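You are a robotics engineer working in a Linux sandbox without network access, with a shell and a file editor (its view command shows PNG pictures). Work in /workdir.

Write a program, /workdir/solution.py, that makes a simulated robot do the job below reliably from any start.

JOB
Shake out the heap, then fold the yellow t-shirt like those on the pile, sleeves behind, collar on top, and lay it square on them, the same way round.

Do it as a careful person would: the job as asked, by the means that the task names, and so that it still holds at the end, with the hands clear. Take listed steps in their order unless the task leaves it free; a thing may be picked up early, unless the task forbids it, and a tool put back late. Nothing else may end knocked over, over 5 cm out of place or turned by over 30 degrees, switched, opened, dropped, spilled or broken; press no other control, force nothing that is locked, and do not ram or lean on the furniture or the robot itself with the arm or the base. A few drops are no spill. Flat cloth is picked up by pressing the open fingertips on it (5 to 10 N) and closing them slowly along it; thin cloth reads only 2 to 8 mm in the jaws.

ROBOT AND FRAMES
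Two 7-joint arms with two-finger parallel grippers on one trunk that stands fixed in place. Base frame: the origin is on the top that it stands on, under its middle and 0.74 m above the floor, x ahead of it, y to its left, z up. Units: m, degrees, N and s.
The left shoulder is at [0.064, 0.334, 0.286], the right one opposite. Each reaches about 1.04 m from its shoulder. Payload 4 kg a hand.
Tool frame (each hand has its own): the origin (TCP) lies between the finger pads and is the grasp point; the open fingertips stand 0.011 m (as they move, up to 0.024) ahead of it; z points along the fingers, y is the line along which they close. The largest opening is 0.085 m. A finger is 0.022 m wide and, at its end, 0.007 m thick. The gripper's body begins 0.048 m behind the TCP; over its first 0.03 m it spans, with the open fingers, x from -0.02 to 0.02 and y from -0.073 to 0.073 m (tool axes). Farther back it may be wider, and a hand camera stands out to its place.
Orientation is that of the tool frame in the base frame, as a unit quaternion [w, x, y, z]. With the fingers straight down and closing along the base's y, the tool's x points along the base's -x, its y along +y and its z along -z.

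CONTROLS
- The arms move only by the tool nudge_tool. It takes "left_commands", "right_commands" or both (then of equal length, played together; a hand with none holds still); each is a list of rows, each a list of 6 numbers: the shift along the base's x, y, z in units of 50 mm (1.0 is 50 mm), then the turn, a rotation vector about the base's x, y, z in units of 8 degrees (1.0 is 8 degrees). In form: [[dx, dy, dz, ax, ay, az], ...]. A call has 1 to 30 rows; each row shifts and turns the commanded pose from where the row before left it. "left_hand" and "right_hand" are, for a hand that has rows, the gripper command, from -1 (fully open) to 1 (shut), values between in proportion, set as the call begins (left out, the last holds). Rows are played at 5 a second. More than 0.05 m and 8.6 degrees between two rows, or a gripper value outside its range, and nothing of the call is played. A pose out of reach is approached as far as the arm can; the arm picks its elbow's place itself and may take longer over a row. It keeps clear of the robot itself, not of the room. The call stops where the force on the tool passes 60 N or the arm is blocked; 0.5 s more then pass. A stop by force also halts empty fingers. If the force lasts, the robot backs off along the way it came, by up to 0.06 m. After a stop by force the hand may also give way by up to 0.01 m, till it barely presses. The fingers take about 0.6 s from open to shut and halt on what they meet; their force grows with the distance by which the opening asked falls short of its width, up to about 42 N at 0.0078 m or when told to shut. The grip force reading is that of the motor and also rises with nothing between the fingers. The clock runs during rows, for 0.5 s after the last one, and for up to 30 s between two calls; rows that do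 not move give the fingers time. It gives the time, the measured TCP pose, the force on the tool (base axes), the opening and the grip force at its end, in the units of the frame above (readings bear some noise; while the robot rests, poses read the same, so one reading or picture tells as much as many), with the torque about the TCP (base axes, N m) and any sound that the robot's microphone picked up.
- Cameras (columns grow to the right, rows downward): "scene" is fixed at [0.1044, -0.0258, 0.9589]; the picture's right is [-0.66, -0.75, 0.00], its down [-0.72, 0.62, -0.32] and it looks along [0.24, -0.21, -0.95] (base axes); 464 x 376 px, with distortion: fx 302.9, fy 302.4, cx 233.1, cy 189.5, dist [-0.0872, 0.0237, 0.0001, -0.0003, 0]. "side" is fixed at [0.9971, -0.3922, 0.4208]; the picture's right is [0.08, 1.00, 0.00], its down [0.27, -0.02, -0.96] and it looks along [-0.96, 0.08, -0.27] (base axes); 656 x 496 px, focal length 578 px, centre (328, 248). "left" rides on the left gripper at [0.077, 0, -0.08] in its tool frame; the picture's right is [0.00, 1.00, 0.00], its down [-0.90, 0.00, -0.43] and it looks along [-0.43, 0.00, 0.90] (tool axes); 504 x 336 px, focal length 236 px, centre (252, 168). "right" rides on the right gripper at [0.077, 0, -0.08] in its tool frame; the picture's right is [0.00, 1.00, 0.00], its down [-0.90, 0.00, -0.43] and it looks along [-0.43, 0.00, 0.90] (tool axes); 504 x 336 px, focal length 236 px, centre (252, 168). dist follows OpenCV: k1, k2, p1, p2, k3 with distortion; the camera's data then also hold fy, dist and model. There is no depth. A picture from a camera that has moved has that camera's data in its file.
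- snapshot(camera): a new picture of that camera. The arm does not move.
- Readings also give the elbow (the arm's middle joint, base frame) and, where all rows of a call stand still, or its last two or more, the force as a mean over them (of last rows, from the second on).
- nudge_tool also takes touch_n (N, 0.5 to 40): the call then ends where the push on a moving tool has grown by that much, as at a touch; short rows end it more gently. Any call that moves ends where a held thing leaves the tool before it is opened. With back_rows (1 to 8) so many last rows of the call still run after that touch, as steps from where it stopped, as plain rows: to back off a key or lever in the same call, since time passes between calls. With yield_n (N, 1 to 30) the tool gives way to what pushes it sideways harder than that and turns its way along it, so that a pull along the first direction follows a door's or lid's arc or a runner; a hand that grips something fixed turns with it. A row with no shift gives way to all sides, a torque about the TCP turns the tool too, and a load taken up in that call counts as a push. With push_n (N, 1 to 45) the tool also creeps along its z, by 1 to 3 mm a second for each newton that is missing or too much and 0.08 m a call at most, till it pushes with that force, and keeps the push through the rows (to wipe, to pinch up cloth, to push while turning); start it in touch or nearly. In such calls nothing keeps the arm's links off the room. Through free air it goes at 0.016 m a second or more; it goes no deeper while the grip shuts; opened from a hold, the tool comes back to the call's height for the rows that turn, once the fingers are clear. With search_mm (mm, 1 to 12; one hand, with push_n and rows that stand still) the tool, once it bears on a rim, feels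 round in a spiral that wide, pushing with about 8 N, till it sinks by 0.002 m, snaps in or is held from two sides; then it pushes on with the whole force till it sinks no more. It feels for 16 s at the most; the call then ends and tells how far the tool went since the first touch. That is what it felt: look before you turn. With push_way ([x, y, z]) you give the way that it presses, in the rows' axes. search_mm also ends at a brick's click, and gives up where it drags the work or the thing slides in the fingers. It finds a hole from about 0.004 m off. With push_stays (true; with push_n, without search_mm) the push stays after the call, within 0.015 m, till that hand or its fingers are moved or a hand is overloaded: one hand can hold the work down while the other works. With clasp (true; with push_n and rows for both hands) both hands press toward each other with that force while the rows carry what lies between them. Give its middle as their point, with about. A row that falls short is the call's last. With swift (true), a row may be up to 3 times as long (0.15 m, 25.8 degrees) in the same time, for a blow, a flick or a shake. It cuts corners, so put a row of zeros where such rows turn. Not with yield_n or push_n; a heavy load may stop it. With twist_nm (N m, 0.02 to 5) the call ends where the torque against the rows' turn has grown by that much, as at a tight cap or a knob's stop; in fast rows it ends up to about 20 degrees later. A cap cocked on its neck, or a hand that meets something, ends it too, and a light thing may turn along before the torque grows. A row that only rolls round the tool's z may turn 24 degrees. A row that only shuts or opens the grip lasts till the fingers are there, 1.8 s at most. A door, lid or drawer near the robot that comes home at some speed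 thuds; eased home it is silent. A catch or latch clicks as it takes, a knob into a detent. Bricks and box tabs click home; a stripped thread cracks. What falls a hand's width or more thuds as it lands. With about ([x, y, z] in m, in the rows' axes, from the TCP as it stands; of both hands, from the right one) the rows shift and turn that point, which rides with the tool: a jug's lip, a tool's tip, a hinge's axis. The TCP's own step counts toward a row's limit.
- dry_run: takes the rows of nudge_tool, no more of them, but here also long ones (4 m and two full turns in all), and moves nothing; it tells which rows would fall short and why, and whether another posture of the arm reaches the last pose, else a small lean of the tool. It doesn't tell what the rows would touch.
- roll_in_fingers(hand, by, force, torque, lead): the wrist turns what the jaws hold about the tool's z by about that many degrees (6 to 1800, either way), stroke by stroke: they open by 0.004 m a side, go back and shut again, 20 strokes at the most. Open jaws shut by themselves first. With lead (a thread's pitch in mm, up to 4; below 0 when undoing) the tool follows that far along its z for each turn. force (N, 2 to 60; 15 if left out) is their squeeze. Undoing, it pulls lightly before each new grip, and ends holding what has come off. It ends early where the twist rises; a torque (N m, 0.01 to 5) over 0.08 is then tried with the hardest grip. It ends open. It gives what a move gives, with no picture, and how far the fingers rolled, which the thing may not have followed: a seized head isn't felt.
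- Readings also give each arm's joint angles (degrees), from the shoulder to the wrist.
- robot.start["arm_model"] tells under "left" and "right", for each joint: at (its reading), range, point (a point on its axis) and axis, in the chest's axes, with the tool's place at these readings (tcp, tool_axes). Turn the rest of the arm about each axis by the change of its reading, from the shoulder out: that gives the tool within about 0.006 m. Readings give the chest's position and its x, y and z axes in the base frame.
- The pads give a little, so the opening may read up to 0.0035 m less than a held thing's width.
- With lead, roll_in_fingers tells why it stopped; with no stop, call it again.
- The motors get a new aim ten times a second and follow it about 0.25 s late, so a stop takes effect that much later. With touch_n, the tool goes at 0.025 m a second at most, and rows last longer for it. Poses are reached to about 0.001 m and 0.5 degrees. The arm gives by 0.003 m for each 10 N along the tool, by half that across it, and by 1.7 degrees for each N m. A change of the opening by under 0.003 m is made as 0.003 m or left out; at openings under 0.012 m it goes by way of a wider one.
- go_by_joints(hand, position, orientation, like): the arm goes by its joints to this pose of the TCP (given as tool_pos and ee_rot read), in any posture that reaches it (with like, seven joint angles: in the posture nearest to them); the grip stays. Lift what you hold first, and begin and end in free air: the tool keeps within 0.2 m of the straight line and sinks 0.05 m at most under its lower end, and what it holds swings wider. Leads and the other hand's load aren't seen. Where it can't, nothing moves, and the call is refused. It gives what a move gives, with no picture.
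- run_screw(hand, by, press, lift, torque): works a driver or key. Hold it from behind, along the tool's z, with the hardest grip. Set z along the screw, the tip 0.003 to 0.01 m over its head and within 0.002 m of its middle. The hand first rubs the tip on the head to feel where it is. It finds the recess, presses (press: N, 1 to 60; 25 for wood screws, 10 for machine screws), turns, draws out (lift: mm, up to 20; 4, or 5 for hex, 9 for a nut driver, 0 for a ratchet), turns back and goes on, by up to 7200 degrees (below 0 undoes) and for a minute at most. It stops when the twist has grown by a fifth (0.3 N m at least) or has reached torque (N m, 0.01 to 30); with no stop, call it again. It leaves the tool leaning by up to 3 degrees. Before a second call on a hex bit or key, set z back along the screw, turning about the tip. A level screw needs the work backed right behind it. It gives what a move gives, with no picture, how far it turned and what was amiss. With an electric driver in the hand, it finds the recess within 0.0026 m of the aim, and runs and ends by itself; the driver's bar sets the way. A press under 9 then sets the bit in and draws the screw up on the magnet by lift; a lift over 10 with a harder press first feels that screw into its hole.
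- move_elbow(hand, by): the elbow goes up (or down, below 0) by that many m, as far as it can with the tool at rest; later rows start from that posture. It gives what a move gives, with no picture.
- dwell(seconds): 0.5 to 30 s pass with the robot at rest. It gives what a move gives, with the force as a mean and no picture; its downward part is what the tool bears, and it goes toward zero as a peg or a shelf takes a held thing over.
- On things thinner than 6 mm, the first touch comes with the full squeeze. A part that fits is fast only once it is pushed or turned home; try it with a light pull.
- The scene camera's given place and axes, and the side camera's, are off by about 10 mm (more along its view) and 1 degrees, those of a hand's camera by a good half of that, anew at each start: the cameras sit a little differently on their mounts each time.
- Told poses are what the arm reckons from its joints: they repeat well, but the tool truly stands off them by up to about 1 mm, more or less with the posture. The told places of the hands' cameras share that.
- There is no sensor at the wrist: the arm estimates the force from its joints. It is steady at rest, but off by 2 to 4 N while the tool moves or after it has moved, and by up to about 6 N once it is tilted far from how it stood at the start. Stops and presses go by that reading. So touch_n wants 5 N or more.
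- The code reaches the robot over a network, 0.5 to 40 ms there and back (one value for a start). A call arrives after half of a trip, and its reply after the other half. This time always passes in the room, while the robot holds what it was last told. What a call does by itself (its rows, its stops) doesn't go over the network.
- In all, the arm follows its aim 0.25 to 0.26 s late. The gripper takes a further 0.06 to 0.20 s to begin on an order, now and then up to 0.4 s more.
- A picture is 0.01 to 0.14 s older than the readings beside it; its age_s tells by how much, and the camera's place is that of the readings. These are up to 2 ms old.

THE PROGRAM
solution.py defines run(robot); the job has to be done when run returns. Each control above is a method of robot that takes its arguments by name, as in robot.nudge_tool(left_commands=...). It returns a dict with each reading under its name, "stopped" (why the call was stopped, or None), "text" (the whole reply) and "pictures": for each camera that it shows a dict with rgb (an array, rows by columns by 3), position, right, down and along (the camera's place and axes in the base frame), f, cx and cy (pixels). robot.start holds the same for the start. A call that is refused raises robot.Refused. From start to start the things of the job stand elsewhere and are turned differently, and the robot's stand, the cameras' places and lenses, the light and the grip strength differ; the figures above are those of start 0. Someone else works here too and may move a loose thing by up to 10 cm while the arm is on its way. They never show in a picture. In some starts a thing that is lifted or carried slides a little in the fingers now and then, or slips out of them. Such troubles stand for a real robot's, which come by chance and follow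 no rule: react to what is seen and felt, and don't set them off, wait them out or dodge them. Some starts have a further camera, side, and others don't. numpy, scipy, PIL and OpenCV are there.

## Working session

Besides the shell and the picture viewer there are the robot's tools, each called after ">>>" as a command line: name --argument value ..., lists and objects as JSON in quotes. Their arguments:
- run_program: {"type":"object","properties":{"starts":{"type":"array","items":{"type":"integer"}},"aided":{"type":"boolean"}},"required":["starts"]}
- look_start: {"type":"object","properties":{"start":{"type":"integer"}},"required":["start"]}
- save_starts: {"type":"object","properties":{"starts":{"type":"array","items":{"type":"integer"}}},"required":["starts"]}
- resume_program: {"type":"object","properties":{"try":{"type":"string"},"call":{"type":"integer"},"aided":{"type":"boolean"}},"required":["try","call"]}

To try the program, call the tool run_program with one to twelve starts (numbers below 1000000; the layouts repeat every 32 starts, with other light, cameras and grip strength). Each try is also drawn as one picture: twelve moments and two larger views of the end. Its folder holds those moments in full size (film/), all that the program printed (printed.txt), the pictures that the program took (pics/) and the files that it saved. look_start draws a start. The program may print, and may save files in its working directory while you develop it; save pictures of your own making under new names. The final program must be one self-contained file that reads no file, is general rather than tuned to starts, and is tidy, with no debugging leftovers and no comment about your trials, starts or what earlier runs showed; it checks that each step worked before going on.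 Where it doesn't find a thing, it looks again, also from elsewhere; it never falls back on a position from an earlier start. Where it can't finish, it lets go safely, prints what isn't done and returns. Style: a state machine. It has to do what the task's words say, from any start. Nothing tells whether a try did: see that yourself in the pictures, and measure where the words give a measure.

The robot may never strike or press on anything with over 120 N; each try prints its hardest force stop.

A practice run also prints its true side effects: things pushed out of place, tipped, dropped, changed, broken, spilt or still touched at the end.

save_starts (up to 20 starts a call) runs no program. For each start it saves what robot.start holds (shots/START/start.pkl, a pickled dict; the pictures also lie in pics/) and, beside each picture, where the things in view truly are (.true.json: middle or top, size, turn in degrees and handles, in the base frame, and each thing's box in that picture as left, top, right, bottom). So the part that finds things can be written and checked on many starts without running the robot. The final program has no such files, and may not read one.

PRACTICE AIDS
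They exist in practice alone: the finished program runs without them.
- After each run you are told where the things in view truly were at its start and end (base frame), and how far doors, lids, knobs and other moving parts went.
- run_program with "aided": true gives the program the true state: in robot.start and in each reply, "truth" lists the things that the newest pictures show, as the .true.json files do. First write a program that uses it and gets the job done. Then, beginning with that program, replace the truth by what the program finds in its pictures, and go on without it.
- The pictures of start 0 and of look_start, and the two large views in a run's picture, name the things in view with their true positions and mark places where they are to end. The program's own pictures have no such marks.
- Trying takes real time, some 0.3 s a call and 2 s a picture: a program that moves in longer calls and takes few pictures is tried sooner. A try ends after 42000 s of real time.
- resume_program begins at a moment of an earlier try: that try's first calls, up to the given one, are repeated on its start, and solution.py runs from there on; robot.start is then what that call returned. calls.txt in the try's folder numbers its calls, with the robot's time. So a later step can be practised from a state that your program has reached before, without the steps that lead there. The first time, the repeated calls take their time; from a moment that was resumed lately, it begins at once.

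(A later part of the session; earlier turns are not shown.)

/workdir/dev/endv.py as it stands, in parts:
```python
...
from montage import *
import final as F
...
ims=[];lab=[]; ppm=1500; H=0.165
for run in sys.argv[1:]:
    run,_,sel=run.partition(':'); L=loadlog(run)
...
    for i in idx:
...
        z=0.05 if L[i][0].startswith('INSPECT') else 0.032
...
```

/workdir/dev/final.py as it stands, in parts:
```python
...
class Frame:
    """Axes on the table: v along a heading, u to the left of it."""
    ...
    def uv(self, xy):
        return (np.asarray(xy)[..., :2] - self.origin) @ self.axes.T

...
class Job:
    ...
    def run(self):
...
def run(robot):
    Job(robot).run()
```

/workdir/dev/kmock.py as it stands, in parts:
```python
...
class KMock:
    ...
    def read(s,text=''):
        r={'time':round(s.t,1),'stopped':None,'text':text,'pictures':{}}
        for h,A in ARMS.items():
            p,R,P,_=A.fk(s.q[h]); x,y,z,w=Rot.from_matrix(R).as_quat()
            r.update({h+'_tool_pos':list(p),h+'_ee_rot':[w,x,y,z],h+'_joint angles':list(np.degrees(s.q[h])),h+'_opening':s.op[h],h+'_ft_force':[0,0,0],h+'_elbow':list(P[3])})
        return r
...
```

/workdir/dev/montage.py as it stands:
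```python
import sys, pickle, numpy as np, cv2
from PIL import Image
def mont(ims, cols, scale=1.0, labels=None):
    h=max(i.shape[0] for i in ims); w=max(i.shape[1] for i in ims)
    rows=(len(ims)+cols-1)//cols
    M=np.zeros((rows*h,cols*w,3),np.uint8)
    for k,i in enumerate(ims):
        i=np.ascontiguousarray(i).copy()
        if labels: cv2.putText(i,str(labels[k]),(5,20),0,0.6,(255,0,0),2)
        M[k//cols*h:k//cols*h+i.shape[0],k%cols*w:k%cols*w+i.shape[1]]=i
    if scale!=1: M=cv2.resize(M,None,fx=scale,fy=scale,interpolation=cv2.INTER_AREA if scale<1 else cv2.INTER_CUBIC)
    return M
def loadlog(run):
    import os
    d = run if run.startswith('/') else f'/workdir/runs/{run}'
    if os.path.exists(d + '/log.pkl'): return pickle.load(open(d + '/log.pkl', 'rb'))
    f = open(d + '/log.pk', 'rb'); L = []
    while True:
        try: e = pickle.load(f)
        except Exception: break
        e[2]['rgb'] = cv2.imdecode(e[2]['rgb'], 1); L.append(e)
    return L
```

>>> run_program --starts '[106,112,117,102,116,121,122,123,124,125,126,127]'

```text
start 106: the program ran to its end; ended at 646 s after 414 calls; force stops 0; side effects: none; picture: runs/025_start106/film.png
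truly, at the start (base frame, m): yellow t-shirt middle [0.306, -0.162, 0.035], its own corners (two of the hem, then the upper outer ends) [[0.387, -0.167, 0.002], [0.311, -0.185, 0.001], [0.289, -0.064, 0.001], [0.367, -0.235, 0.003]], the middle of its top edge [0.215, -0.109, 0.002], 17% lying open; blue plug middle [0.345, -0.614, 0.006], turned 90.0 degrees; red plug middle [0.307, -0.626, 0.006], turned 90.0 degrees; yellow plug middle [0.269, -0.614, 0.006], turned 90.0 degrees; brown plug middle [0.231, -0.626, 0.006], turned 90.0 degrees; green plug middle [0.193, -0.602, 0.006], turned 90.0 degrees
truly, at the end (base frame, m): yellow t-shirt middle [0.298, 0.338, 0.056], its own corners (two of the hem, then the upper outer ends) [[0.257, 0.268, 0.043], [0.189, 0.347, 0.043], [0.239, 0.394, 0.057], [0.304, 0.267, 0.051]], the middle of its top edge [0.199, 0.283, 0.046], 28% lying open; folded blue t-shirt middle [0.29, 0.334, 0.031], turned 119.0 degrees; folded green t-shirt middle [0.284, 0.326, 0.01], turned 116.0 degrees
LAND: a hand did not get where it was sent.
LAY_OUT: the laid shirt shows no known outline.
The shirt lies folded on the pile.

start 112: the program ran to its end; ended at 255 s after 167 calls; force stops 0; side effects: none; picture: runs/025_start112/film.png
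truly, at the start (base frame, m): yellow t-shirt middle [0.325, -0.164, 0.037], its own corners (two of the hem, then the upper outer ends) [[0.337, -0.232, 0.002], [0.307, -0.187, 0.002], [0.315, -0.054, 0.001], [0.388, -0.178, 0.005]], the middle of its top edge [0.332, -0.13, 0.058], 16% lying open; blue plug middle [0.345, -0.614, 0.006], turned 90.0 degrees; red plug middle [0.307, -0.626, 0.006], turned 90.0 degrees; yellow plug middle [0.269, -0.614, 0.006], turned 90.0 degrees; brown plug middle [0.231, -0.626, 0.006], turned 90.0 degrees; green plug middle [0.193, -0.602, 0.006], turned 90.0 degrees
truly, at the end (base frame, m): yellow t-shirt middle [0.315, 0.267, 0.057], its own corners (two of the hem, then the upper outer ends) [[0.208, 0.258, 0.044], [0.228, 0.336, 0.045], [0.318, 0.325, 0.05], [0.278, 0.204, 0.058]], the middle of its top edge [0.212, 0.291, 0.043], 26% lying open; folded blue t-shirt middle [0.298, 0.267, 0.031], turned 76.0 degrees; folded green t-shirt middle [0.288, 0.268, 0.01], turned 73.0 degrees
The shirt lies folded on the pile.

start 117: the program ran to its end; ended at 264 s after 162 calls; force stops 0; side effects: none; picture: runs/025_start117/film.png
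truly, at the start (base frame, m): yellow t-shirt middle [0.305, -0.14, 0.037], its own corners (two of the hem, then the upper outer ends) [[0.293, -0.072, 0.002], [0.323, -0.117, 0.002], [0.315, -0.25, 0.001], [0.242, -0.126, 0.005]], the middle of its top edge [0.298, -0.174, 0.058], 16% lying open; blue plug middle [0.345, -0.614, 0.006], turned 90.0 degrees; red plug middle [0.307, -0.626, 0.006], turned 90.0 degrees; yellow plug middle [0.269, -0.614, 0.006], turned 90.0 degrees; brown plug middle [0.231, -0.626, 0.006], turned 90.0 degrees; green plug middle [0.193, -0.602, 0.006], turned 90.0 degrees
truly, at the end (base frame, m): yellow t-shirt middle [0.295, 0.27, 0.056], its own corners (two of the hem, then the upper outer ends) [[0.201, 0.264, 0.044], [0.187, 0.323, 0.043], [0.28, 0.292, 0.053], [0.279, 0.199, 0.05]], the middle of its top edge [0.183, 0.271, 0.046], 26% lying open; folded blue t-shirt middle [0.28, 0.27, 0.031], turned 91.0 degrees; folded green t-shirt middle [0.271, 0.266, 0.01], turned 88.0 degrees
The shirt lies folded on the pile.

start 102: the program ran to its end; ended at 318 s after 201 calls; force stops 0; side effects: none; picture: runs/025_start102/film.png
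truly, at the start (base frame, m): yellow t-shirt middle [0.305, -0.14, 0.037], its own corners (two of the hem, then the upper outer ends) [[0.293, -0.072, 0.002], [0.323, -0.117, 0.002], [0.315, -0.25, 0.001], [0.242, -0.126, 0.005]], the middle of its top edge [0.298, -0.174, 0.058], 16% lying open; blue plug middle [0.345, -0.614, 0.006], turned 90.0 degrees; red plug middle [0.307, -0.626, 0.006], turned 90.0 degrees; yellow plug middle [0.269, -0.614, 0.006], turned 90.0 degrees; brown plug middle [0.231, -0.626, 0.006], turned 90.0 degrees; green plug middle [0.193, -0.602, 0.006], turned 90.0 degrees
truly, at the end (base frame, m): yellow t-shirt middle [0.299, 0.37, 0.057], its own corners (two of the hem, then the upper outer ends) [[0.219, 0.349, 0.044], [0.218, 0.373, 0.043], [0.272, 0.471, 0.034], [0.299, 0.293, 0.051]], the middle of its top edge [0.198, 0.344, 0.053], 25% lying open; folded blue t-shirt middle [0.284, 0.364, 0.031], turned 104.0 degrees; folded green t-shirt middle [0.273, 0.351, 0.01], turned 101.0 degrees
LAY_OUT: the laid shirt shows no known outline.
The shirt lies folded on the pile.

start 116: the program ran to its end; ended at 268 s after 153 calls; force stops 0; side effects: none; picture: runs/025_start116/film.png
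truly, at the start (base frame, m): yellow t-shirt middle [0.306, -0.162, 0.035], its own corners (two of the hem, then the upper outer ends) [[0.387, -0.167, 0.002], [0.311, -0.185, 0.001], [0.289, -0.064, 0.001], [0.367, -0.235, 0.003]], the middle of its top edge [0.215, -0.109, 0.002], 17% lying open; blue plug middle [0.345, -0.614, 0.006], turned 90.0 degrees; red plug middle [0.307, -0.626, 0.006], turned 90.0 degrees; yellow plug middle [0.269, -0.614, 0.006], turned 90.0 degrees; brown plug middle [0.231, -0.626, 0.006], turned 90.0 degrees; green plug middle [0.193, -0.602, 0.006], turned 90.0 degrees
truly, at the end (base frame, m): yellow t-shirt middle [0.282, 0.352, 0.057], its own corners (two of the hem, then the upper outer ends) [[0.221, 0.329, 0.043], [0.198, 0.378, 0.044], [0.231, 0.414, 0.053], [0.263, 0.295, 0.065]], the middle of its top edge [0.169, 0.324, 0.043], 27% lying open; folded blue t-shirt middle [0.276, 0.348, 0.031], turned 100.0 degrees; folded green t-shirt middle [0.264, 0.336, 0.01], turned 97.0 degrees
The shirt lies folded on the pile.

start 121: the program ran to its end; ended at 246 s after 150 calls; force stops 0; side effects: none; picture: runs/025_start121/film.png
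truly, at the start (base frame, m): yellow t-shirt middle [0.305, -0.14, 0.037], its own corners (two of the hem, then the upper outer ends) [[0.293, -0.072, 0.002], [0.323, -0.117, 0.002], [0.315, -0.25, 0.001], [0.242, -0.126, 0.005]], the middle of its top edge [0.298, -0.174, 0.058], 16% lying open; blue plug middle [0.345, -0.614, 0.006], turned 90.0 degrees; red plug middle [0.307, -0.626, 0.006], turned 90.0 degrees; yellow plug middle [0.269, -0.614, 0.006], turned 90.0 degrees; brown plug middle [0.231, -0.626, 0.006], turned 90.0 degrees; green plug middle [0.193, -0.602, 0.006], turned 90.0 degrees
truly, at the end (base frame, m): yellow t-shirt middle [0.39, 0.254, 0.058], its own corners (two of the hem, then the upper outer ends) [[0.297, 0.193, 0.043], [0.306, 0.27, 0.043], [0.357, 0.309, 0.061], [0.389, 0.207, 0.063]], the middle of its top edge [0.28, 0.236, 0.043], 26% lying open; folded blue t-shirt middle [0.382, 0.244, 0.031], turned 98.0 degrees; folded green t-shirt middle [0.37, 0.233, 0.01], turned 95.0 degrees
The shirt lies folded on the pile.

start 122: the program ran to its end; ended at 706 s after 437 calls; force stops 0; side effects: none; picture: runs/025_start122/film.png
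truly, at the start (base frame, m): yellow t-shirt middle [0.306, -0.162, 0.035], its own corners (two of the hem, then the upper outer ends) [[0.387, -0.167, 0.002], [0.311, -0.185, 0.001], [0.289, -0.064, 0.001], [0.367, -0.235, 0.003]], the middle of its top edge [0.215, -0.109, 0.002], 17% lying open; blue plug middle [0.345, -0.614, 0.006], turned 90.0 degrees; red plug middle [0.307, -0.626, 0.006], turned 90.0 degrees; yellow plug middle [0.269, -0.614, 0.006], turned 90.0 degrees; brown plug middle [0.231, -0.626, 0.006], turned 90.0 degrees; green plug middle [0.193, -0.602, 0.006], turned 90.0 degrees
truly, at the end (base frame, m): yellow t-shirt middle [0.327, 0.312, 0.055], its own corners (two of the hem, then the upper outer ends) [[0.225, 0.285, 0.044], [0.251, 0.365, 0.043], [0.319, 0.32, 0.047], [0.305, 0.232, 0.051]], the middle of its top edge [0.213, 0.309, 0.047], 27% lying open; folded blue t-shirt middle [0.324, 0.311, 0.031], turned 82.0 degrees; folded green t-shirt middle [0.315, 0.315, 0.01], turned 80.0 degrees
LAY_OUT: the laid shirt shows no known outline.
PICK_UP: the left hand holds no cloth.
PICK_UP: the left hand holds no cloth.
TURN_OVER: a hand did not get where it was sent.
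LAY_OUT: the laid shirt shows no known outline.
The shirt lies folded on the pile.

start 123: the program ran to its end; ended at 261 s after 153 calls; force stops 0; side effects: none; picture: runs/025_start123/film.png
truly, at the start (base frame, m): yellow t-shirt middle [0.306, -0.162, 0.035], its own corners (two of the hem, then the upper outer ends) [[0.387, -0.167, 0.002], [0.311, -0.185, 0.001], [0.289, -0.064, 0.001], [0.367, -0.235, 0.003]], the middle of its top edge [0.215, -0.109, 0.002], 17% lying open; blue plug middle [0.345, -0.614, 0.006], turned 90.0 degrees; red plug middle [0.307, -0.626, 0.006], turned 90.0 degrees; yellow plug middle [0.269, -0.614, 0.006], turned 90.0 degrees; brown plug middle [0.231, -0.626, 0.006], turned 90.0 degrees; green plug middle [0.193, -0.602, 0.006], turned 90.0 degrees
truly, at the end (base frame, m): yellow t-shirt middle [0.297, 0.35, 0.058], its own corners (two of the hem, then the upper outer ends) [[0.214, 0.342, 0.043], [0.229, 0.441, 0.044], [0.326, 0.358, 0.046], [0.267, 0.297, 0.057]], the middle of its top edge [0.189, 0.359, 0.051], 25% lying open; folded blue t-shirt middle [0.29, 0.347, 0.031], turned 85.0 degrees; folded green t-shirt middle [0.281, 0.349, 0.01], turned 82.0 degrees
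FOLD_HALF: a hand did not get where it was sent.
The shirt lies folded on the pile.

start 124: the program ran to its end; ended at 1520 s after 1511 calls; force stops 0; side effects: none; picture: runs/025_start124/film.png
truly, at the start (base frame, m): yellow t-shirt middle [0.305, -0.14, 0.037], its own corners (two of the hem, then the upper outer ends) [[0.293, -0.072, 0.002], [0.323, -0.117, 0.002], [0.315, -0.25, 0.001], [0.242, -0.126, 0.005]], the middle of its top edge [0.298, -0.174, 0.058], 16% lying open; blue plug middle [0.345, -0.614, 0.006], turned 90.0 degrees; red plug middle [0.307, -0.626, 0.006], turned 90.0 degrees; yellow plug middle [0.269, -0.614, 0.006], turned 90.0 degrees; brown plug middle [0.231, -0.626, 0.006], turned 90.0 degrees; green plug middle [0.193, -0.602, 0.006], turned 90.0 degrees
truly, at the end (base frame, m): yellow t-shirt middle [0.4, -0.147, 0.044], its own corners (two of the hem, then the upper outer ends) [[0.363, -0.112, 0.109], [0.356, -0.04, 0.013], [0.4, -0.136, 0.001], [0.363, -0.221, 0.025]], the middle of its top edge [0.399, -0.193, 0.005], 13% lying open; folded blue t-shirt middle [0.302, 0.247, 0.031], turned 119.0 degrees; folded green t-shirt middle [0.296, 0.239, 0.01], turned 116.0 degrees
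get where it was sent.
RECOVER: a hand did not get where it was sent.
RECOVER: a hand did not get where it was sent.
RECOVER: a hand did not get where it was sent.
RECOVER: a hand did not get where it was sent.
RECOVER: a hand did not get where it was sent.
RECOVER: a hand did not get where it was sent.
RECOVER: a hand did not get where it was sent.
RECOVER: a hand did not get where it was sent.
RECOVER: a hand did not get where it was sent.
RECOVER: a hand did not get where it was sent.
RECOVER: a hand did not get where it was sent.
RECOVER: a hand did not get where it was sent.
RECOVER: a hand did not get where it was sent.
RECOVER: a hand did not get where it was sent.
RECOVER: a hand did not get where it was sent.
RECOVER: a hand did not get where it was sent.
RECOVER: a hand did not get where it was sent.
RECOVER: a hand did not get where it was sent.
RECOVER: a hand did not get where it was sent.
RECOVER: a hand did not get where it was sent.
RECOVER: a hand did not get where it was sent.
RECOVER: a hand did not get where it was sent.
RECOVER: a hand did not get where it was sent.
RECOVER: a hand did not get where it was sent.
RECOVER: a hand did not get where it was sent.
RECOVER: a hand did not get where it was sent.
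RECOVER: a hand did not get where it was sent.
RECOVER: a hand did not get where it was sent.
RECOVER: a hand did not get where it was sent.
RECOVER: a hand did not get where it was sent.
RECOVER: a hand did not get where it was sent.
RECOVER: a hand did not get where it was sent.
RECOVER: a hand did not get where it was sent.
RECOVER: a hand did not get where it was sent.
RECOVER: a hand did not get where it was sent.
RECOVER: a hand did not get where it was sent.
RECOVER: a hand did not get where it was sent.
RECOVER: a hand did not get where it was sent.
RECOVER: a hand did not get where it was sent.
RECOVER: a hand did not get where it was sent.
RECOVER: a hand did not get where it was sent.
RECOVER: a hand did not get where it was sent.
RECOVER: a hand did not get where it was sent.
RECOVER: a hand did not get where it was sent.
RECOVER: a hand did not get where it was sent.
RECOVER: a hand did not get where it was sent.
RECOVER: a hand did not get where it was sent.
RECOVER: a hand did not get where it was sent.
RECOVER: a hand did not get where it was sent.
RECOVER: a hand did not get where it was sent.
RECOVER: a hand did not get where it was sent.
Not done: the shirt is not neatly folded on the pile; the time is up (RECOVER).

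start 125: the program ran to its end; ended at 235 s after 145 calls; force stops 0; side effects: none; picture: runs/025_start125/film.png
truly, at the start (base frame, m): yellow t-shirt middle [0.306, -0.162, 0.035], its own corners (two of the hem, then the upper outer ends) [[0.387, -0.167, 0.002], [0.311, -0.185, 0.001], [0.289, -0.064, 0.001], [0.367, -0.235, 0.003]], the middle of its top edge [0.215, -0.109, 0.002], 17% lying open; blue plug middle [0.345, -0.614, 0.006], turned 90.0 degrees; red plug middle [0.307, -0.626, 0.006], turned 90.0 degrees; yellow plug middle [0.269, -0.614, 0.006], turned 90.0 degrees; brown plug middle [0.231, -0.626, 0.006], turned 90.0 degrees; green plug middle [0.193, -0.602, 0.006], turned 90.0 degrees
truly, at the end (base frame, m): yellow t-shirt middle [0.399, 0.287, 0.057], its own corners (two of the hem, then the upper outer ends) [[0.314, 0.263, 0.043], [0.329, 0.331, 0.043], [0.413, 0.303, 0.047], [0.388, 0.248, 0.052]], the middle of its top edge [0.284, 0.283, 0.044], 27% lying open; folded blue t-shirt middle [0.391, 0.285, 0.031], turned 93.0 degrees; folded green t-shirt middle [0.382, 0.279, 0.01], turned 90.0 degrees
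The shirt lies folded on the pile.

start 126: the program ran to its end; ended at 681 s after 410 calls; force stops 0; side effects: none; picture: runs/025_start126/film.png
truly, at the start (base frame, m): yellow t-shirt middle [0.325, -0.164, 0.037], its own corners (two of the hem, then the upper outer ends) [[0.337, -0.232, 0.002], [0.307, -0.187, 0.002], [0.315, -0.054, 0.001], [0.388, -0.178, 0.005]], the middle of its top edge [0.332, -0.13, 0.058], 16% lying open; blue plug middle [0.345, -0.614, 0.006], turned 90.0 degrees; red plug middle [0.307, -0.626, 0.006], turned 90.0 degrees; yellow plug middle [0.269, -0.614, 0.006], turned 90.0 degrees; brown plug middle [0.231, -0.626, 0.006], turned 90.0 degrees; green plug middle [0.193, -0.602, 0.006], turned 90.0 degrees
truly, at the end (base frame, m): yellow t-shirt middle [0.362, 0.333, 0.057], its own corners (two of the hem, then the upper outer ends) [[0.281, 0.3, 0.046], [0.269, 0.364, 0.043], [0.369, 0.336, 0.05], [0.362, 0.249, 0.054]], the middle of its top edge [0.249, 0.313, 0.043], 27% lying open; folded blue t-shirt middle [0.353, 0.326, 0.031], turned 103.0 degrees; folded green t-shirt middle [0.343, 0.313, 0.01], turned 100.0 degrees
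LAY_OUT: the laid shirt shows no known outline.
INSPECT: its edges are off those of the pile.
The shirt lies folded on the pile.

start 127: the program ran to its end; ended at 924 s after 582 calls; force stops 0; side effects: none; picture: runs/025_start127/film.png
truly, at the start (base frame, m): yellow t-shirt middle [0.324, -0.142, 0.035], its own corners (two of the hem, then the upper outer ends) [[0.243, -0.137, 0.002], [0.319, -0.119, 0.001], [0.341, -0.24, 0.001], [0.263, -0.069, 0.003]], the middle of its top edge [0.415, -0.195, 0.002], 17% lying open; blue plug middle [0.345, -0.614, 0.006], turned 90.0 degrees; red plug middle [0.307, -0.626, 0.006], turned 90.0 degrees; yellow plug middle [0.269, -0.614, 0.006], turned 90.0 degrees; brown plug middle [0.231, -0.626, 0.006], turned 90.0 degrees; green plug middle [0.193, -0.602, 0.006], turned 90.0 degrees
truly, at the end (base frame, m): yellow t-shirt middle [0.299, 0.275, 0.057], its own corners (two of the hem, then the upper outer ends) [[0.215, 0.268, 0.043], [0.237, 0.377, 0.044], [0.308, 0.285, 0.053], [0.263, 0.211, 0.051]], the middle of its top edge [0.195, 0.311, 0.043], 27% lying open; folded blue t-shirt middle [0.291, 0.279, 0.031], turned 71.0 degrees; folded green t-shirt middle [0.282, 0.278, 0.01], turned 68.0 degrees
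INSPECT: its edges are off those of the pile.
LAY_OUT: the laid shirt shows no known outline.
LAY_OUT: the laid shirt shows no known outline.
LAY_OUT: the laid shirt shows no known outline.
LAY_OUT: the laid shirt shows no known outline.
FOLD_HALF: a hand did not get where it was sent.
The shirt lies folded on the pile.
```

```bash
cd /workdir; cat > dev/piles32.py <<'E'
PILES={0:(0.375,0.314,0),1:(0.373,0.204,-6),2:(0.344,0.289,-18),3:(0.37,0.315,3),4:(0.359,0.261,-12),5:(0.366,0.319,-3),6:(0.284,0.364,14),7:(0.312,0.324,9),8:(0.349,0.23,3),9:(0.329,0.34,-2),10:(0.29,0.334,29),11:(0.296,0.205,7),12:(0.391,0.222,7),13:(0.325,0.294,1),14:(0.332,0.31,-20),15:(0.302,0.21,3),16:(0.298,0.267,-14),17:(0.309,0.288,4),18:(0.378,0.231,9),19:(0.307,0.212,-10),20:(0.276,0.348,10),21:(0.28,0.27,1),22:(0.395,0.256,6),23:(0.275,0.369,7),24:(0.319,0.283,-16),25:(0.382,0.244,8),26:(0.324,0.311,-8),27:(0.29,0.347,-5),28:(0.302,0.247,29),29:(0.391,0.285,3),30:(0.353,0.326,13),31:(0.291,0.279,-19)}
E
grep -h -m1 "pile \[" runs/017_start13/log.txt runs/017_start23/log.txt
python3 - <<'E'
s=open('dev/endv.py').read()
s=s.replace("import final as F\n","import final as F\nfrom piles32 import PILES\n")
s=s.replace("pic=L[i][2]; t=[t for l in L[:i+1] for t in l[3] or [] if 'blue t' in t['name']][-1]; fr=F.Frame(t['centre'][:2],t['yaw']-90)","pic=L[i][2]; t=PILES[int(run.split('start')[1])%32]; fr=F.Frame(t[:2],t[2])")
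s=s.replace("            y=[t for t in L[i][3] if 'yellow t' in t['name']][0]\n","")
s=s.replace(""",'neck',fr.uv(np.array(y['neck'])).round(3),'top',y['top_z'],'mid',fr.uv(np.array(y['centre'])).round(3))""",")")
s=s.replace("""idx=[int(i) for i in sel.split(',')] if sel else [i for i,l in enumerate(L) if l[0]=='INSPECT' and l[1]=='left'][-1:]""","""ins=[i for i,l in enumerate(L) if l[0]=='INSPECT' and l[1]=='left']; idx=ins if sel=='all' else [int(i) for i in sel.split(',')] if sel else ins[-1:]""")
open('dev/endv.py','w').write(s)
E
python3 dev/endv.py $(ls runs | grep ^025_ | grep -v 124 | sed 's/$/:all/')
```

```text
      pile [0.325, 0.294, 0.031] 1.0
      pile [0.275, 0.369, 0.031] 7.0
025_start102 edges off (near,far,right,left) [0.025 0.003 0.005 0.   ] size [0.21 0.22] turn 1.3
025_start106 edges off (near,far,right,left) [ 0.002 -0.008 -0.     0.004] size [0.22  0.232] turn -3.8
025_start112 edges off (near,far,right,left) [0.022 0.004 0.    0.004] size [0.217 0.225] turn 1.3
025_start116 edges off (near,far,right,left) [ 0.    -0.004  0.003  0.002] size [0.215 0.241] turn -0.5
025_start117 edges off (near,far,right,left) [0.011 0.004 0.003 0.002] size [0.213 0.236] turn -2.8
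025_start121 edges off (near,far,right,left) [ 0.003 -0.006  0.006  0.007] size [0.213 0.232] turn 2.6
025_start122 edges off (near,far,right,left) [-0.001 -0.009 -0.004  0.   ] size [0.22  0.235] turn 0.9
025_start123 edges off (near,far,right,left) [ 0.011 -0.01   0.005  0.009] size [0.22  0.223] turn -0.6
025_start125 edges off (near,far,right,left) [-0.    -0.005  0.002  0.004] size [0.217 0.238] turn -0.6
025_start126 edges off (near,far,right,left) [ 0.007  0.005 -0.009  0.022] size [0.242 0.238] turn -4.5
025_start126 edges off (near,far,right,left) [ 0.008 -0.     0.002  0.007] size [0.218 0.235] turn 2.6
025_start127 edges off (near,far,right,left) [ 0.013 -0.001 -0.012  0.01 ] size [0.236 0.23 ] turn -1.9
025_start127 edges off (near,far,right,left) [ 0.014 -0.004 -0.005  0.005] size [0.224 0.226] turn -0.9
```

View /workdir/view/a.png

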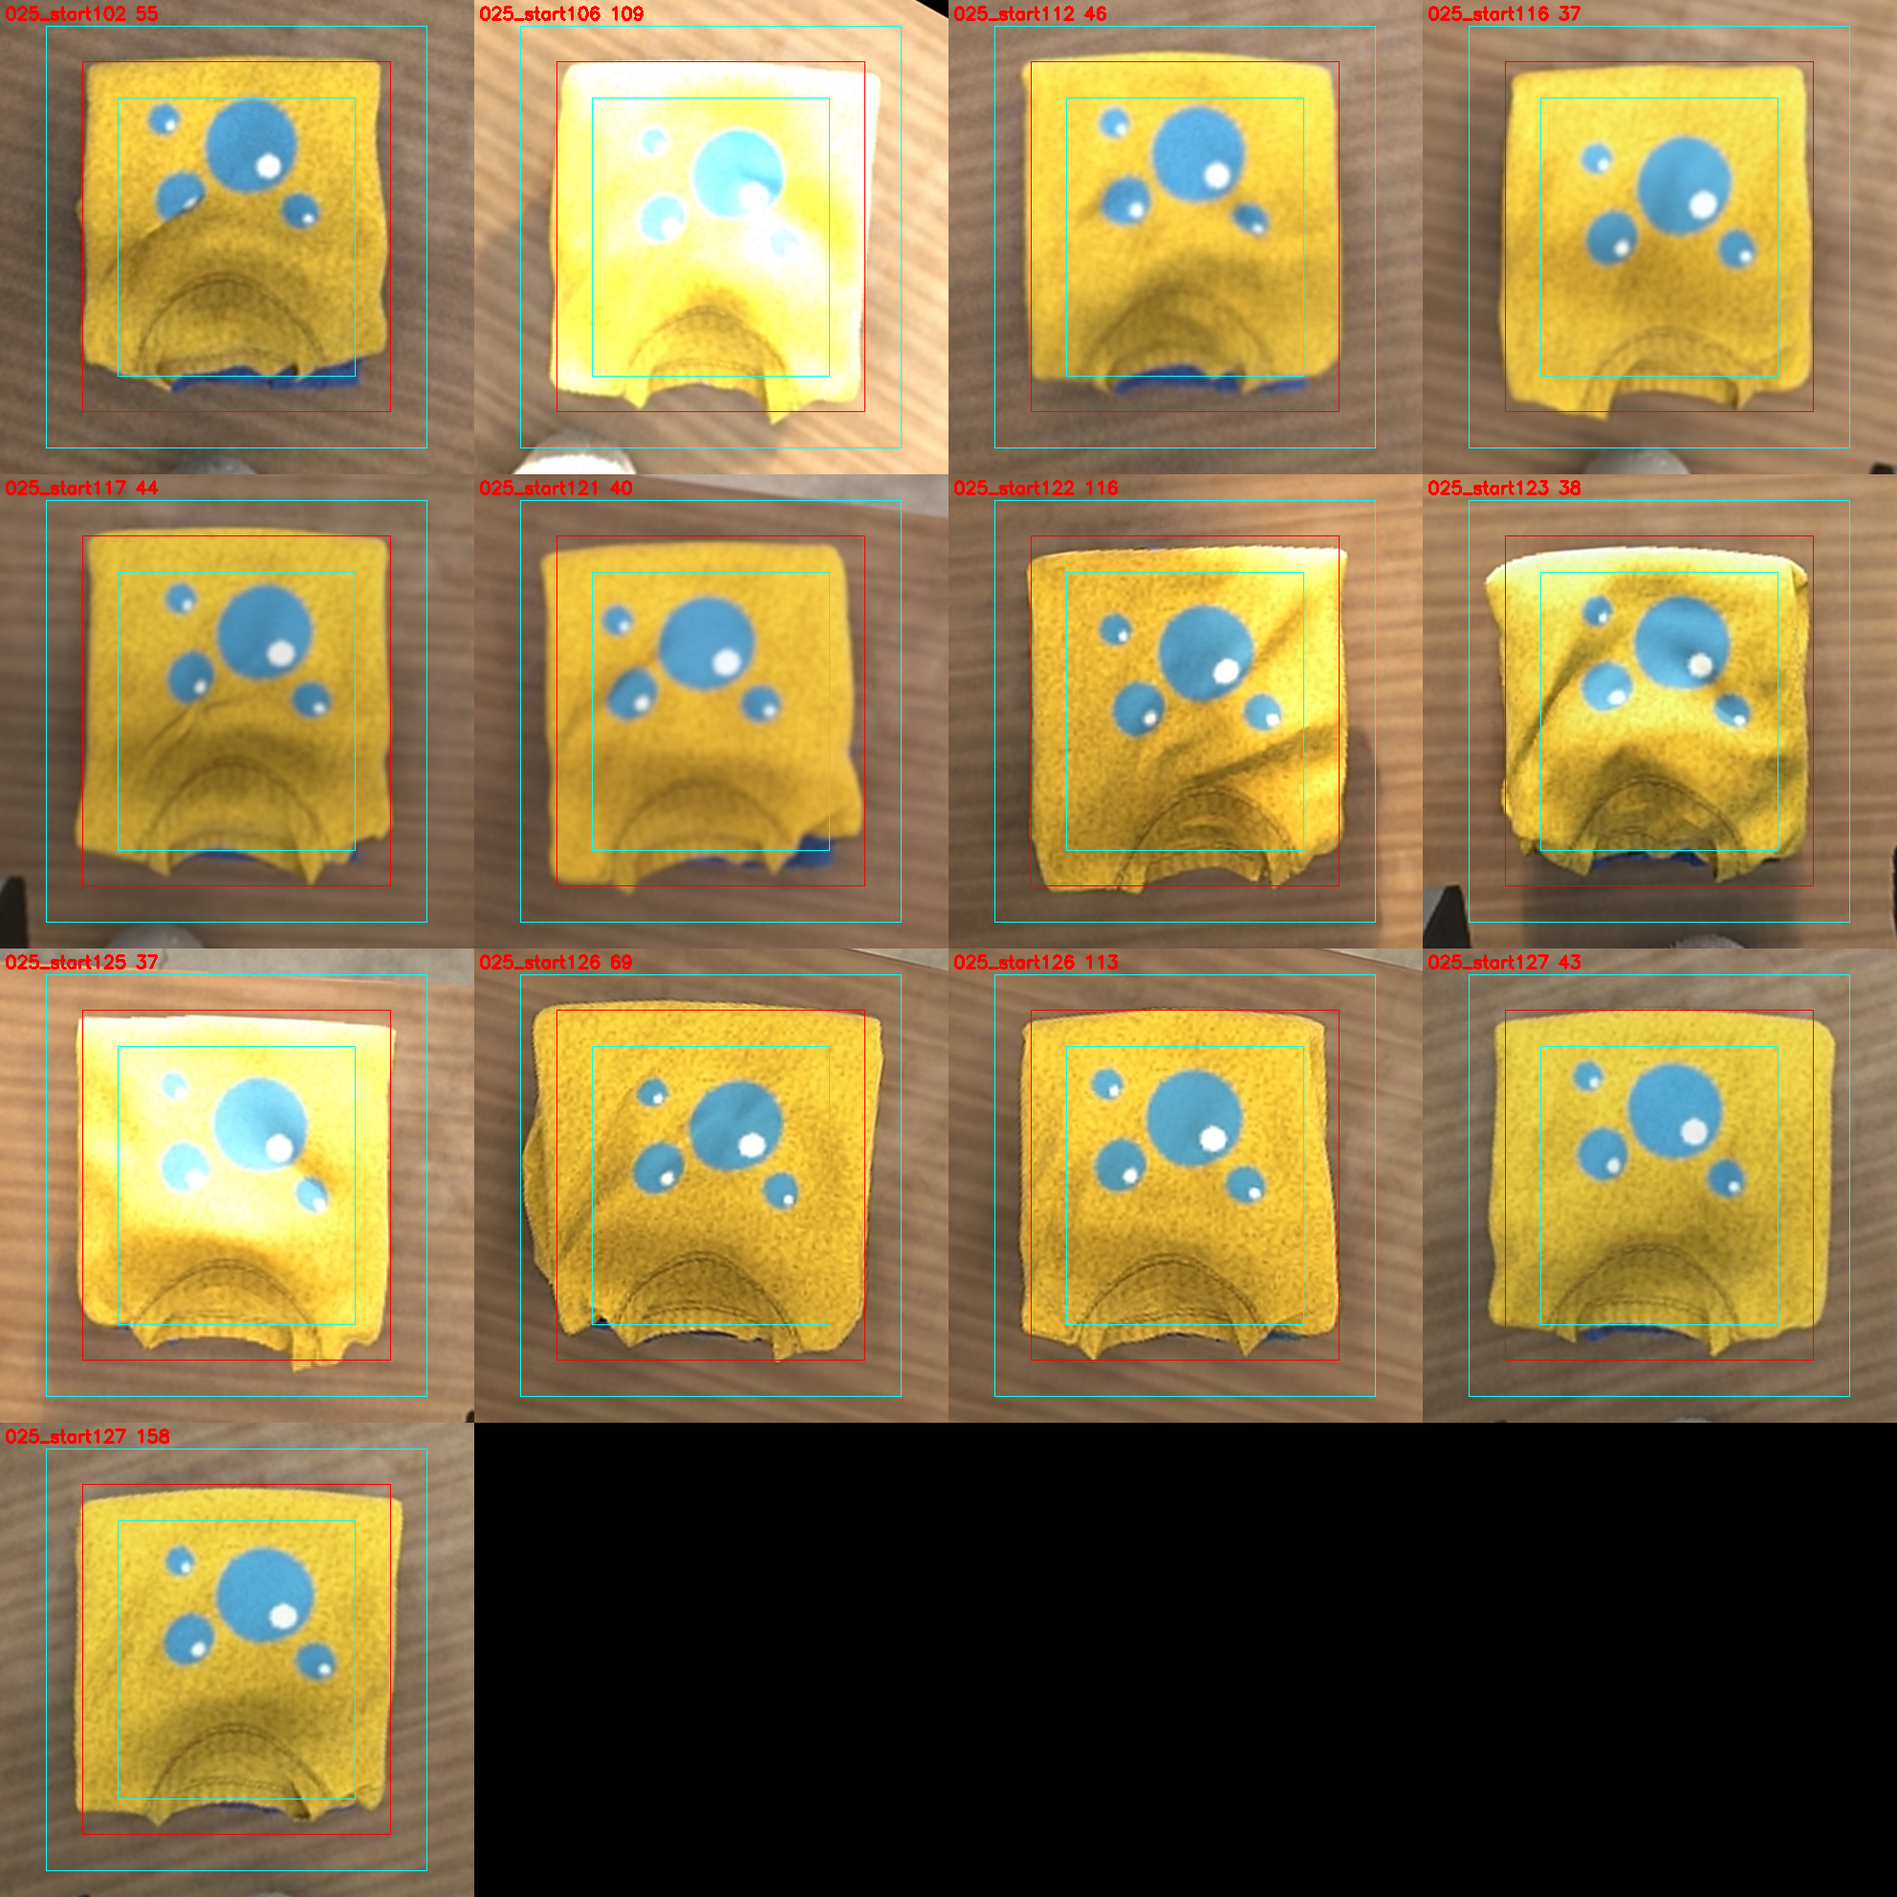

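```bash
cd /workdir; uniq -c runs/025_start124/printed.txt | head; grep -n "^PRINT" runs/025_start124/log.txt | head -3; n=$(grep -n -m1 "^PRINT" runs/025_start124/log.txt | cut -d: -f1); sed -n "$((n-32)),$((n+50))p" runs/025_start124/log.txt | cut -c1-230
```

```text
      1 TAKE_SHOULDERS: a hand did not get where it was sent.
      1 REGRASP: a hand did not get where it was sent.
    270 RECOVER: a hand did not get where it was sent.
      1 Not done: the shirt is not neatly folded on the pile; the time is up (RECOVER).
364:PRINT TAKE_SHOULDERS: a hand did not get where it was sent.
460:PRINT REGRASP: a hand did not get where it was sent.
485:PRINT RECOVER: a hand did not get where it was sent.
      r [0.17, -0.096, 0.011] [-88, 0, 0] 0.0028 [0.3, 0.4, -1.6] [79, 29, 19, 142, -42, 14, -110] e [0.11, -0.13, 0.65]
112 DRAW_IN nudge 1 right_hand=0.44 t 192.2 real 3205 stop None
      l [0.3, 0.249, 0.336] [0, 11, 0] 0.0851 [-1.0, -1.7, 0.3] [47, -18, 14, 112, -169, -76, 145] e [-0.02, 0.43, 0.69]
      r [0.17, -0.096, 0.011] [-88, 0, 0] 0.0241 [0.3, 0.3, -1.8] [79, 29, 19, 141, -42, 14, -110] e [0.11, -0.13, 0.65]
113 DRAW_IN nudge 2  t 193.3 real 3210 stop None
      l [0.3, 0.249, 0.336] [0, 11, 0] 0.0851 [-1.1, -1.5, 0.2] [47, -18, 14, 112, -169, -76, 145] e [-0.02, 0.43, 0.69]
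      r [0.166, -0.095, 0.101] [-89, 0, 0] 0.0241 [0.7, 0.4, -0.2] [102, 14, 44, 136, -17, 35, -133] e [0.04, -0.23, 0.69]
STATE TAKE_SHOULDERS t 193.3 face_up False span 0.306 grabs 2
114 TAKE_SHOULDERS nudge 6 left_hand=-1 right_hand=-1 t 195.8 real 3212 stop None
      l [0.3, 0.249, 0.336] [0, 11, 0] 0.0851 [-1.1, -1.9, 0.4] [47, -18, 15, 112, -169, -76, 145] e [-0.02, 0.42, 0.69]
      r [0.38, -0.13, 0.369] [0, 7, 0] 0.0851 [1.4, 0.3, -0.9] [148, -27, 79, 89, 33, 93, -66] e [0.22, -0.42, 0.66]
115 TAKE_SHOULDERS elbow 0  t 197.3 real 3214 stop None
      l [0.3, 0.249, 0.336] [0, 11, 0] 0.0851 [-1.3, -1.8, 0.4] [47, -17, 15, 112, -169, -76, 145] e [-0.02, 0.42, 0.69]
      r [0.38, -0.13, 0.369] [0, 7, 0] 0.0851 [0.9, 1.3, 0.2] [144, -12, 96, 89, 17, 85, -48] e [0.13, -0.37, 0.7]
116 TAKE_SHOULDERS joints 0  t 202.7 real 3218 stop None
      l [0.3, 0.249, 0.336] [0, 11, 0] 0.0851 [-1.3, -1.7, 0.4] [47, -18, 15, 112, -169, -76, 145] e [-0.02, 0.42, 0.69]
      r [0.38, -0.129, 0.369] [0, 7, 0] 0.0851 [0.7, 0.5, -0.9] [39, 4, 4, 87, 4, 83, -36] e [0.09, -0.32, 0.71]
117 snap left  idx 32
   > rectangle ('[0.303, 0.248] 28.4', array([0.203, 0.226]))
118 snap right  idx 33
   > body_frame ('[0.052, -0.107] 3.9', [(-90, 91), (-94, 98), (-103, 102), (-105, 105), (-104, 106), (-103, 106), (-105, 109), (-108, 107), (-110, 110), (-67, 67)], 'print', 0)
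   > end_of (np.float64(0.082), np.float64(0.464))
   > end_of (np.float64(-0.082), np.float64(0.4639))
   > shoulder_line ('[0.515, -0.075] 3.9', np.float64(0.0001))
119 TAKE_SHOULDERS nudge 8 left_hand=-0.18 right_hand=-0.18 t 209.1 real 3225 stop None
      l [0.484, 0.007, 0.146] [111, -6, -6] 0.0504 [0.0, 0.9, 1.2] [175, -64, 95, 81, -123, -85, -5] e [0.44, 0.35, 0.47]
      r [0.495, -0.158, 0.072] [70, -9, 3] 0.0504 [0.0, -0.6, -0.9] [-5, 47, -38, 90, 24, 60, 31] e [0.36, -0.36, 0.58]
   > _misses SHORT 0.075 at 8 of 8
120 TAKE_SHOULDERS nudge 3  t 209.8 real 3226 stop None
      l [0.485, 0.007, 0.141] [111, -6, -6] 0.0504 [-1.2, -0.1, 0.8] [175, -65, 96, 81, -123, -84, -5] e [0.44, 0.35, 0.47]
      r [0.495, -0.159, 0.072] [70, -8, 3] 0.0504 [-0.1, -1.0, -1.1] [-5, 47, -38, 90, 24, 59, 31] e [0.36, -0.36, 0.58]
   > _misses SHORT 0.069 at 8 of 8
PRINT TAKE_SHOULDERS: a hand did not get where it was sent.
STATE RECOVER t 209.8 face_up False span 0.306 grabs 2
121 RECOVER dwell 0  t 211.4 real 3227 stop None
      l [0.485, 0.007, 0.14] [111, -6, -6] 0.0504 [-1.1, -0.2, 1.1] [175, -65, 96, 81, -123, -84, -5] e [0.44, 0.35, 0.47]
      r [0.494, -0.159, 0.072] [70, -8, 3] 0.0504 [-0.2, -1.0, -1.1] [-5, 47, -38, 90, 24, 59, 31] e [0.36, -0.36, 0.58]
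122 RECOVER elbow 0  t 212.2 real 3228 stop None
      l [0.485, 0.007, 0.14] [111, -6, -6] 0.0504 [-1.2, -0.2, 1.2] [175, -65, 96, 81, -123, -84, -5] e [0.44, 0.35, 0.47]
      r [0.495, -0.159, 0.072] [70, -8, 3] 0.0504 [-0.1, -0.9, -1.1] [-5, 47, -38, 90, 24, 59, 31] e [0.36, -0.36, 0.58]
123 RECOVER nudge 2  t 213.3 real 3229 stop None
      l [0.485, 0.037, 0.18] [111, -5, -7] 0.0504 [0.1, -1.5, 0.4] [171, -62, 92, 81, -126, -88, -3] e [0.42, 0.38, 0.49]
      r [0.495, -0.189, 0.18] [70, -8, 3] 0.0504 [0.0, 0.6, -1.0] [-10, 38, -42, 84, 18, 74, 37] e [0.31, -0.38, 0.62]
124 RECOVER nudge 1 left_hand=1 right_hand=1 t 214.4 real 3230 stop None
      l [0.484, 0.037, 0.18] [111, -6, -7] 0.0 [0.3, -1.2, 0.3] [171, -62, 92, 81, -126, -88, -3] e [0.42, 0.38, 0.49]
      r [0.494, -0.189, 0.18] [70, -8, 3] 0.0 [-0.2, -0.1, -1.9] [-10, 38, -42, 84, 18, 74, 37] e [0.31, -0.38, 0.62]
STATE SURVEY t 214.4 face_up False span 0.306 grabs 2
125 SURVEY nudge 7 left_hand=-1 right_hand=-1 t 217.4 real 3232 stop None
      l [0.3, 0.249, 0.336] [0, 11, 0] 0.0851 [0.8, -1.0, 0.3] [146, -54, 34, 112, -138, -118, 73] e [0.35, 0.51, 0.53]
      r [0.38, -0.13, 0.445] [0, 5, 0] 0.0851 [0.5, 0.5, -0.3] [29, 7, -6, 70, 4, 100, -34] e [0.11, -0.31, 0.7]
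126 SURVEY elbow 0  t 222.1 real 3235 stop None
      l [0.3, 0.249, 0.336] [0, 11, 0] 0.0851 [0.2, -0.9, 0.0] [44, -18, 12, 112, -170, -76, 146] e [-0.03, 0.42, 0.69]
      r [0.38, -0.13, 0.445] [0, 5, 0] 0.0851 [1.1, 0.9, -0.3] [29, 7, -6, 70, 4, 100, -34] e [0.1, -0.31, 0.7]
127 snap right  idx 34
STATE PICK_UP t 222.1 face_up False span 0.306 grabs 2
128 PICK_UP nudge 7  t 226.5 real 3239 stop None
      l [0.3, 0.249, 0.336] [0, 11, 0] 0.0851 [0.3, -0.6, -0.1] [44, -18, 12, 112, -170, -76, 146] e [-0.03, 0.42, 0.69]
      r [0.519, -0.33, 0.3] [90, 0, 88] 0.0851 [1.6, -2.2, -4.0] [-61, 67, -52, 79, -33, 88, 118] e [0.24, -0.67, 0.46]
129 PICK_UP nudge 5  t 230.3 real 3242 stop None
      l [0.293, -0.09, 0.261] [-90, 0, 0] 0.0851 [0.6, 0.2, 0.5] [24, 43, -74, 77, -139, -89, 176] e [0.32, 0.22, 0.6]
      r [0.52, -0.329, 0.3] [90, 0, 88] 0.0851 [2.5, -1.6, -4.1] [-61, 67, -52, 79, -33, 88, 118] e [0.24, -0.67, 0.46]
130 snap left  idx 35
131 PICK_UP nudge 3 left_hand=-0.18 t 231.5 real 3244 stop None
      l [0.448, -0.004, 0.1] [-51, 0, 0] 0.0504 [-0.8, -0.4, 1.2] [9, 53, -60, 87, -132, -69, 154] e [0.39, 0.28, 0.54]
      r [0.52, -0.329, 0.301] [90, 0, 88] 0.0851 [2.5, -1.5, -4.0] [-61, 67, -52, 79, -33, 88, 118] e [0.24, -0.67, 0.46]
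132 PICK_UP elbow 0  t 233.3 real 3245 stop None
      l [0.448, -0.003, 0.1] [-52, 0, 0] 0.0504 [-0.8, -0.7, 0.7] [23, 42, -31, 88, -156, -57, 171] e [0.32, 0.23, 0.6]
      r [0.52, -0.329, 0.3] [90, 0, 88] 0.0851 [2.6, -1.6, -4.1] [-61, 67, -52, 79, -33, 88, 118] e [0.24, -0.67, 0.46]
133 PICK_UP nudge 11 touch_n=6 t 238.2 real 3280 stop stopped in row 11 (left hand): the force on the tool changed by as much as was asked; the commanded pose now lies on the row's line, as far along as the tool got
      l [0.448, -0.004, 0.001] [-51, 0, 0] 0.0504 [-0.3, -0.7, 3.5] [18, 54, -39, 91, -138, -50, 158] e [0.39, 0.23, 0.53]
      r [0.52, -0.329, 0.3] [90, 0, 88] 0.0851 [2.5, -1.5, -4.0] [-61, 67, -52, 79, -33, 88, 118] e [0.24, -0.67, 0.46]
      # stopped in row 11 (left hand): the force on the tool changed by as much as was asked; the commanded pose now lies on the row's line, as far along as the tool got
134 PICK_UP nudge 1 push_n=7 left_hand=1 t 240.1 real 3332 stop None
      l [0.449, -0.005, 0.004] [-51, 0, 0] 0.0048 [-1.0, -2.7, 7.1] [18, 54, -40, 91, -138, -50, 158] e [0.38, 0.23, 0.53]
      r [0.52, -0.329, 0.3] [90, 0, 88] 0.0851 [2.6, -1.5, -4.0] [-61, 67, -52, 79, -33, 88, 118] e [0.24, -0.67, 0.46]
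135 PICK_UP nudge 9  t 244.4 real 3402 stop None
      l [0.439, -0.0, 0.576] [-90, 1, -88] 0.0048 [-3.3, -0.3, 0.1] [-14, 88, -158, 99, -102, -69, 175] e [0.46, 0.45, 0.3]
      r [0.52, -0.329, 0.3] [90, 0, 88] 0.0851 [1.9, -1.7, -4.9] [-61, 67, -52, 79, -33, 88, 118] e [0.24, -0.67, 0.46]
136 PICK_UP nudge 6  t 248.4 real 3456 stop None
      l [0.44, -0.0, 0.575] [-90, 0, -88] 0.0048 [-3.7, -1.2, -0.3] [-1, 91, -175, 99, -90, -87, 172] e [0.48, 0.35, 0.28]
      r [0.52, -0.329, 0.3] [90, 0, 88] 0.0851 [1.6, -2.0, -4.5] [-61, 67, -52, 79, -33, 88, 118] e [0.24, -0.67, 0.46]
STATE REGRASP t 248.4 face_up False span 0.306 grabs 0
137 REGRASP nudge 2 right_hand=-1 t 250.3 real 3480 stop None
```

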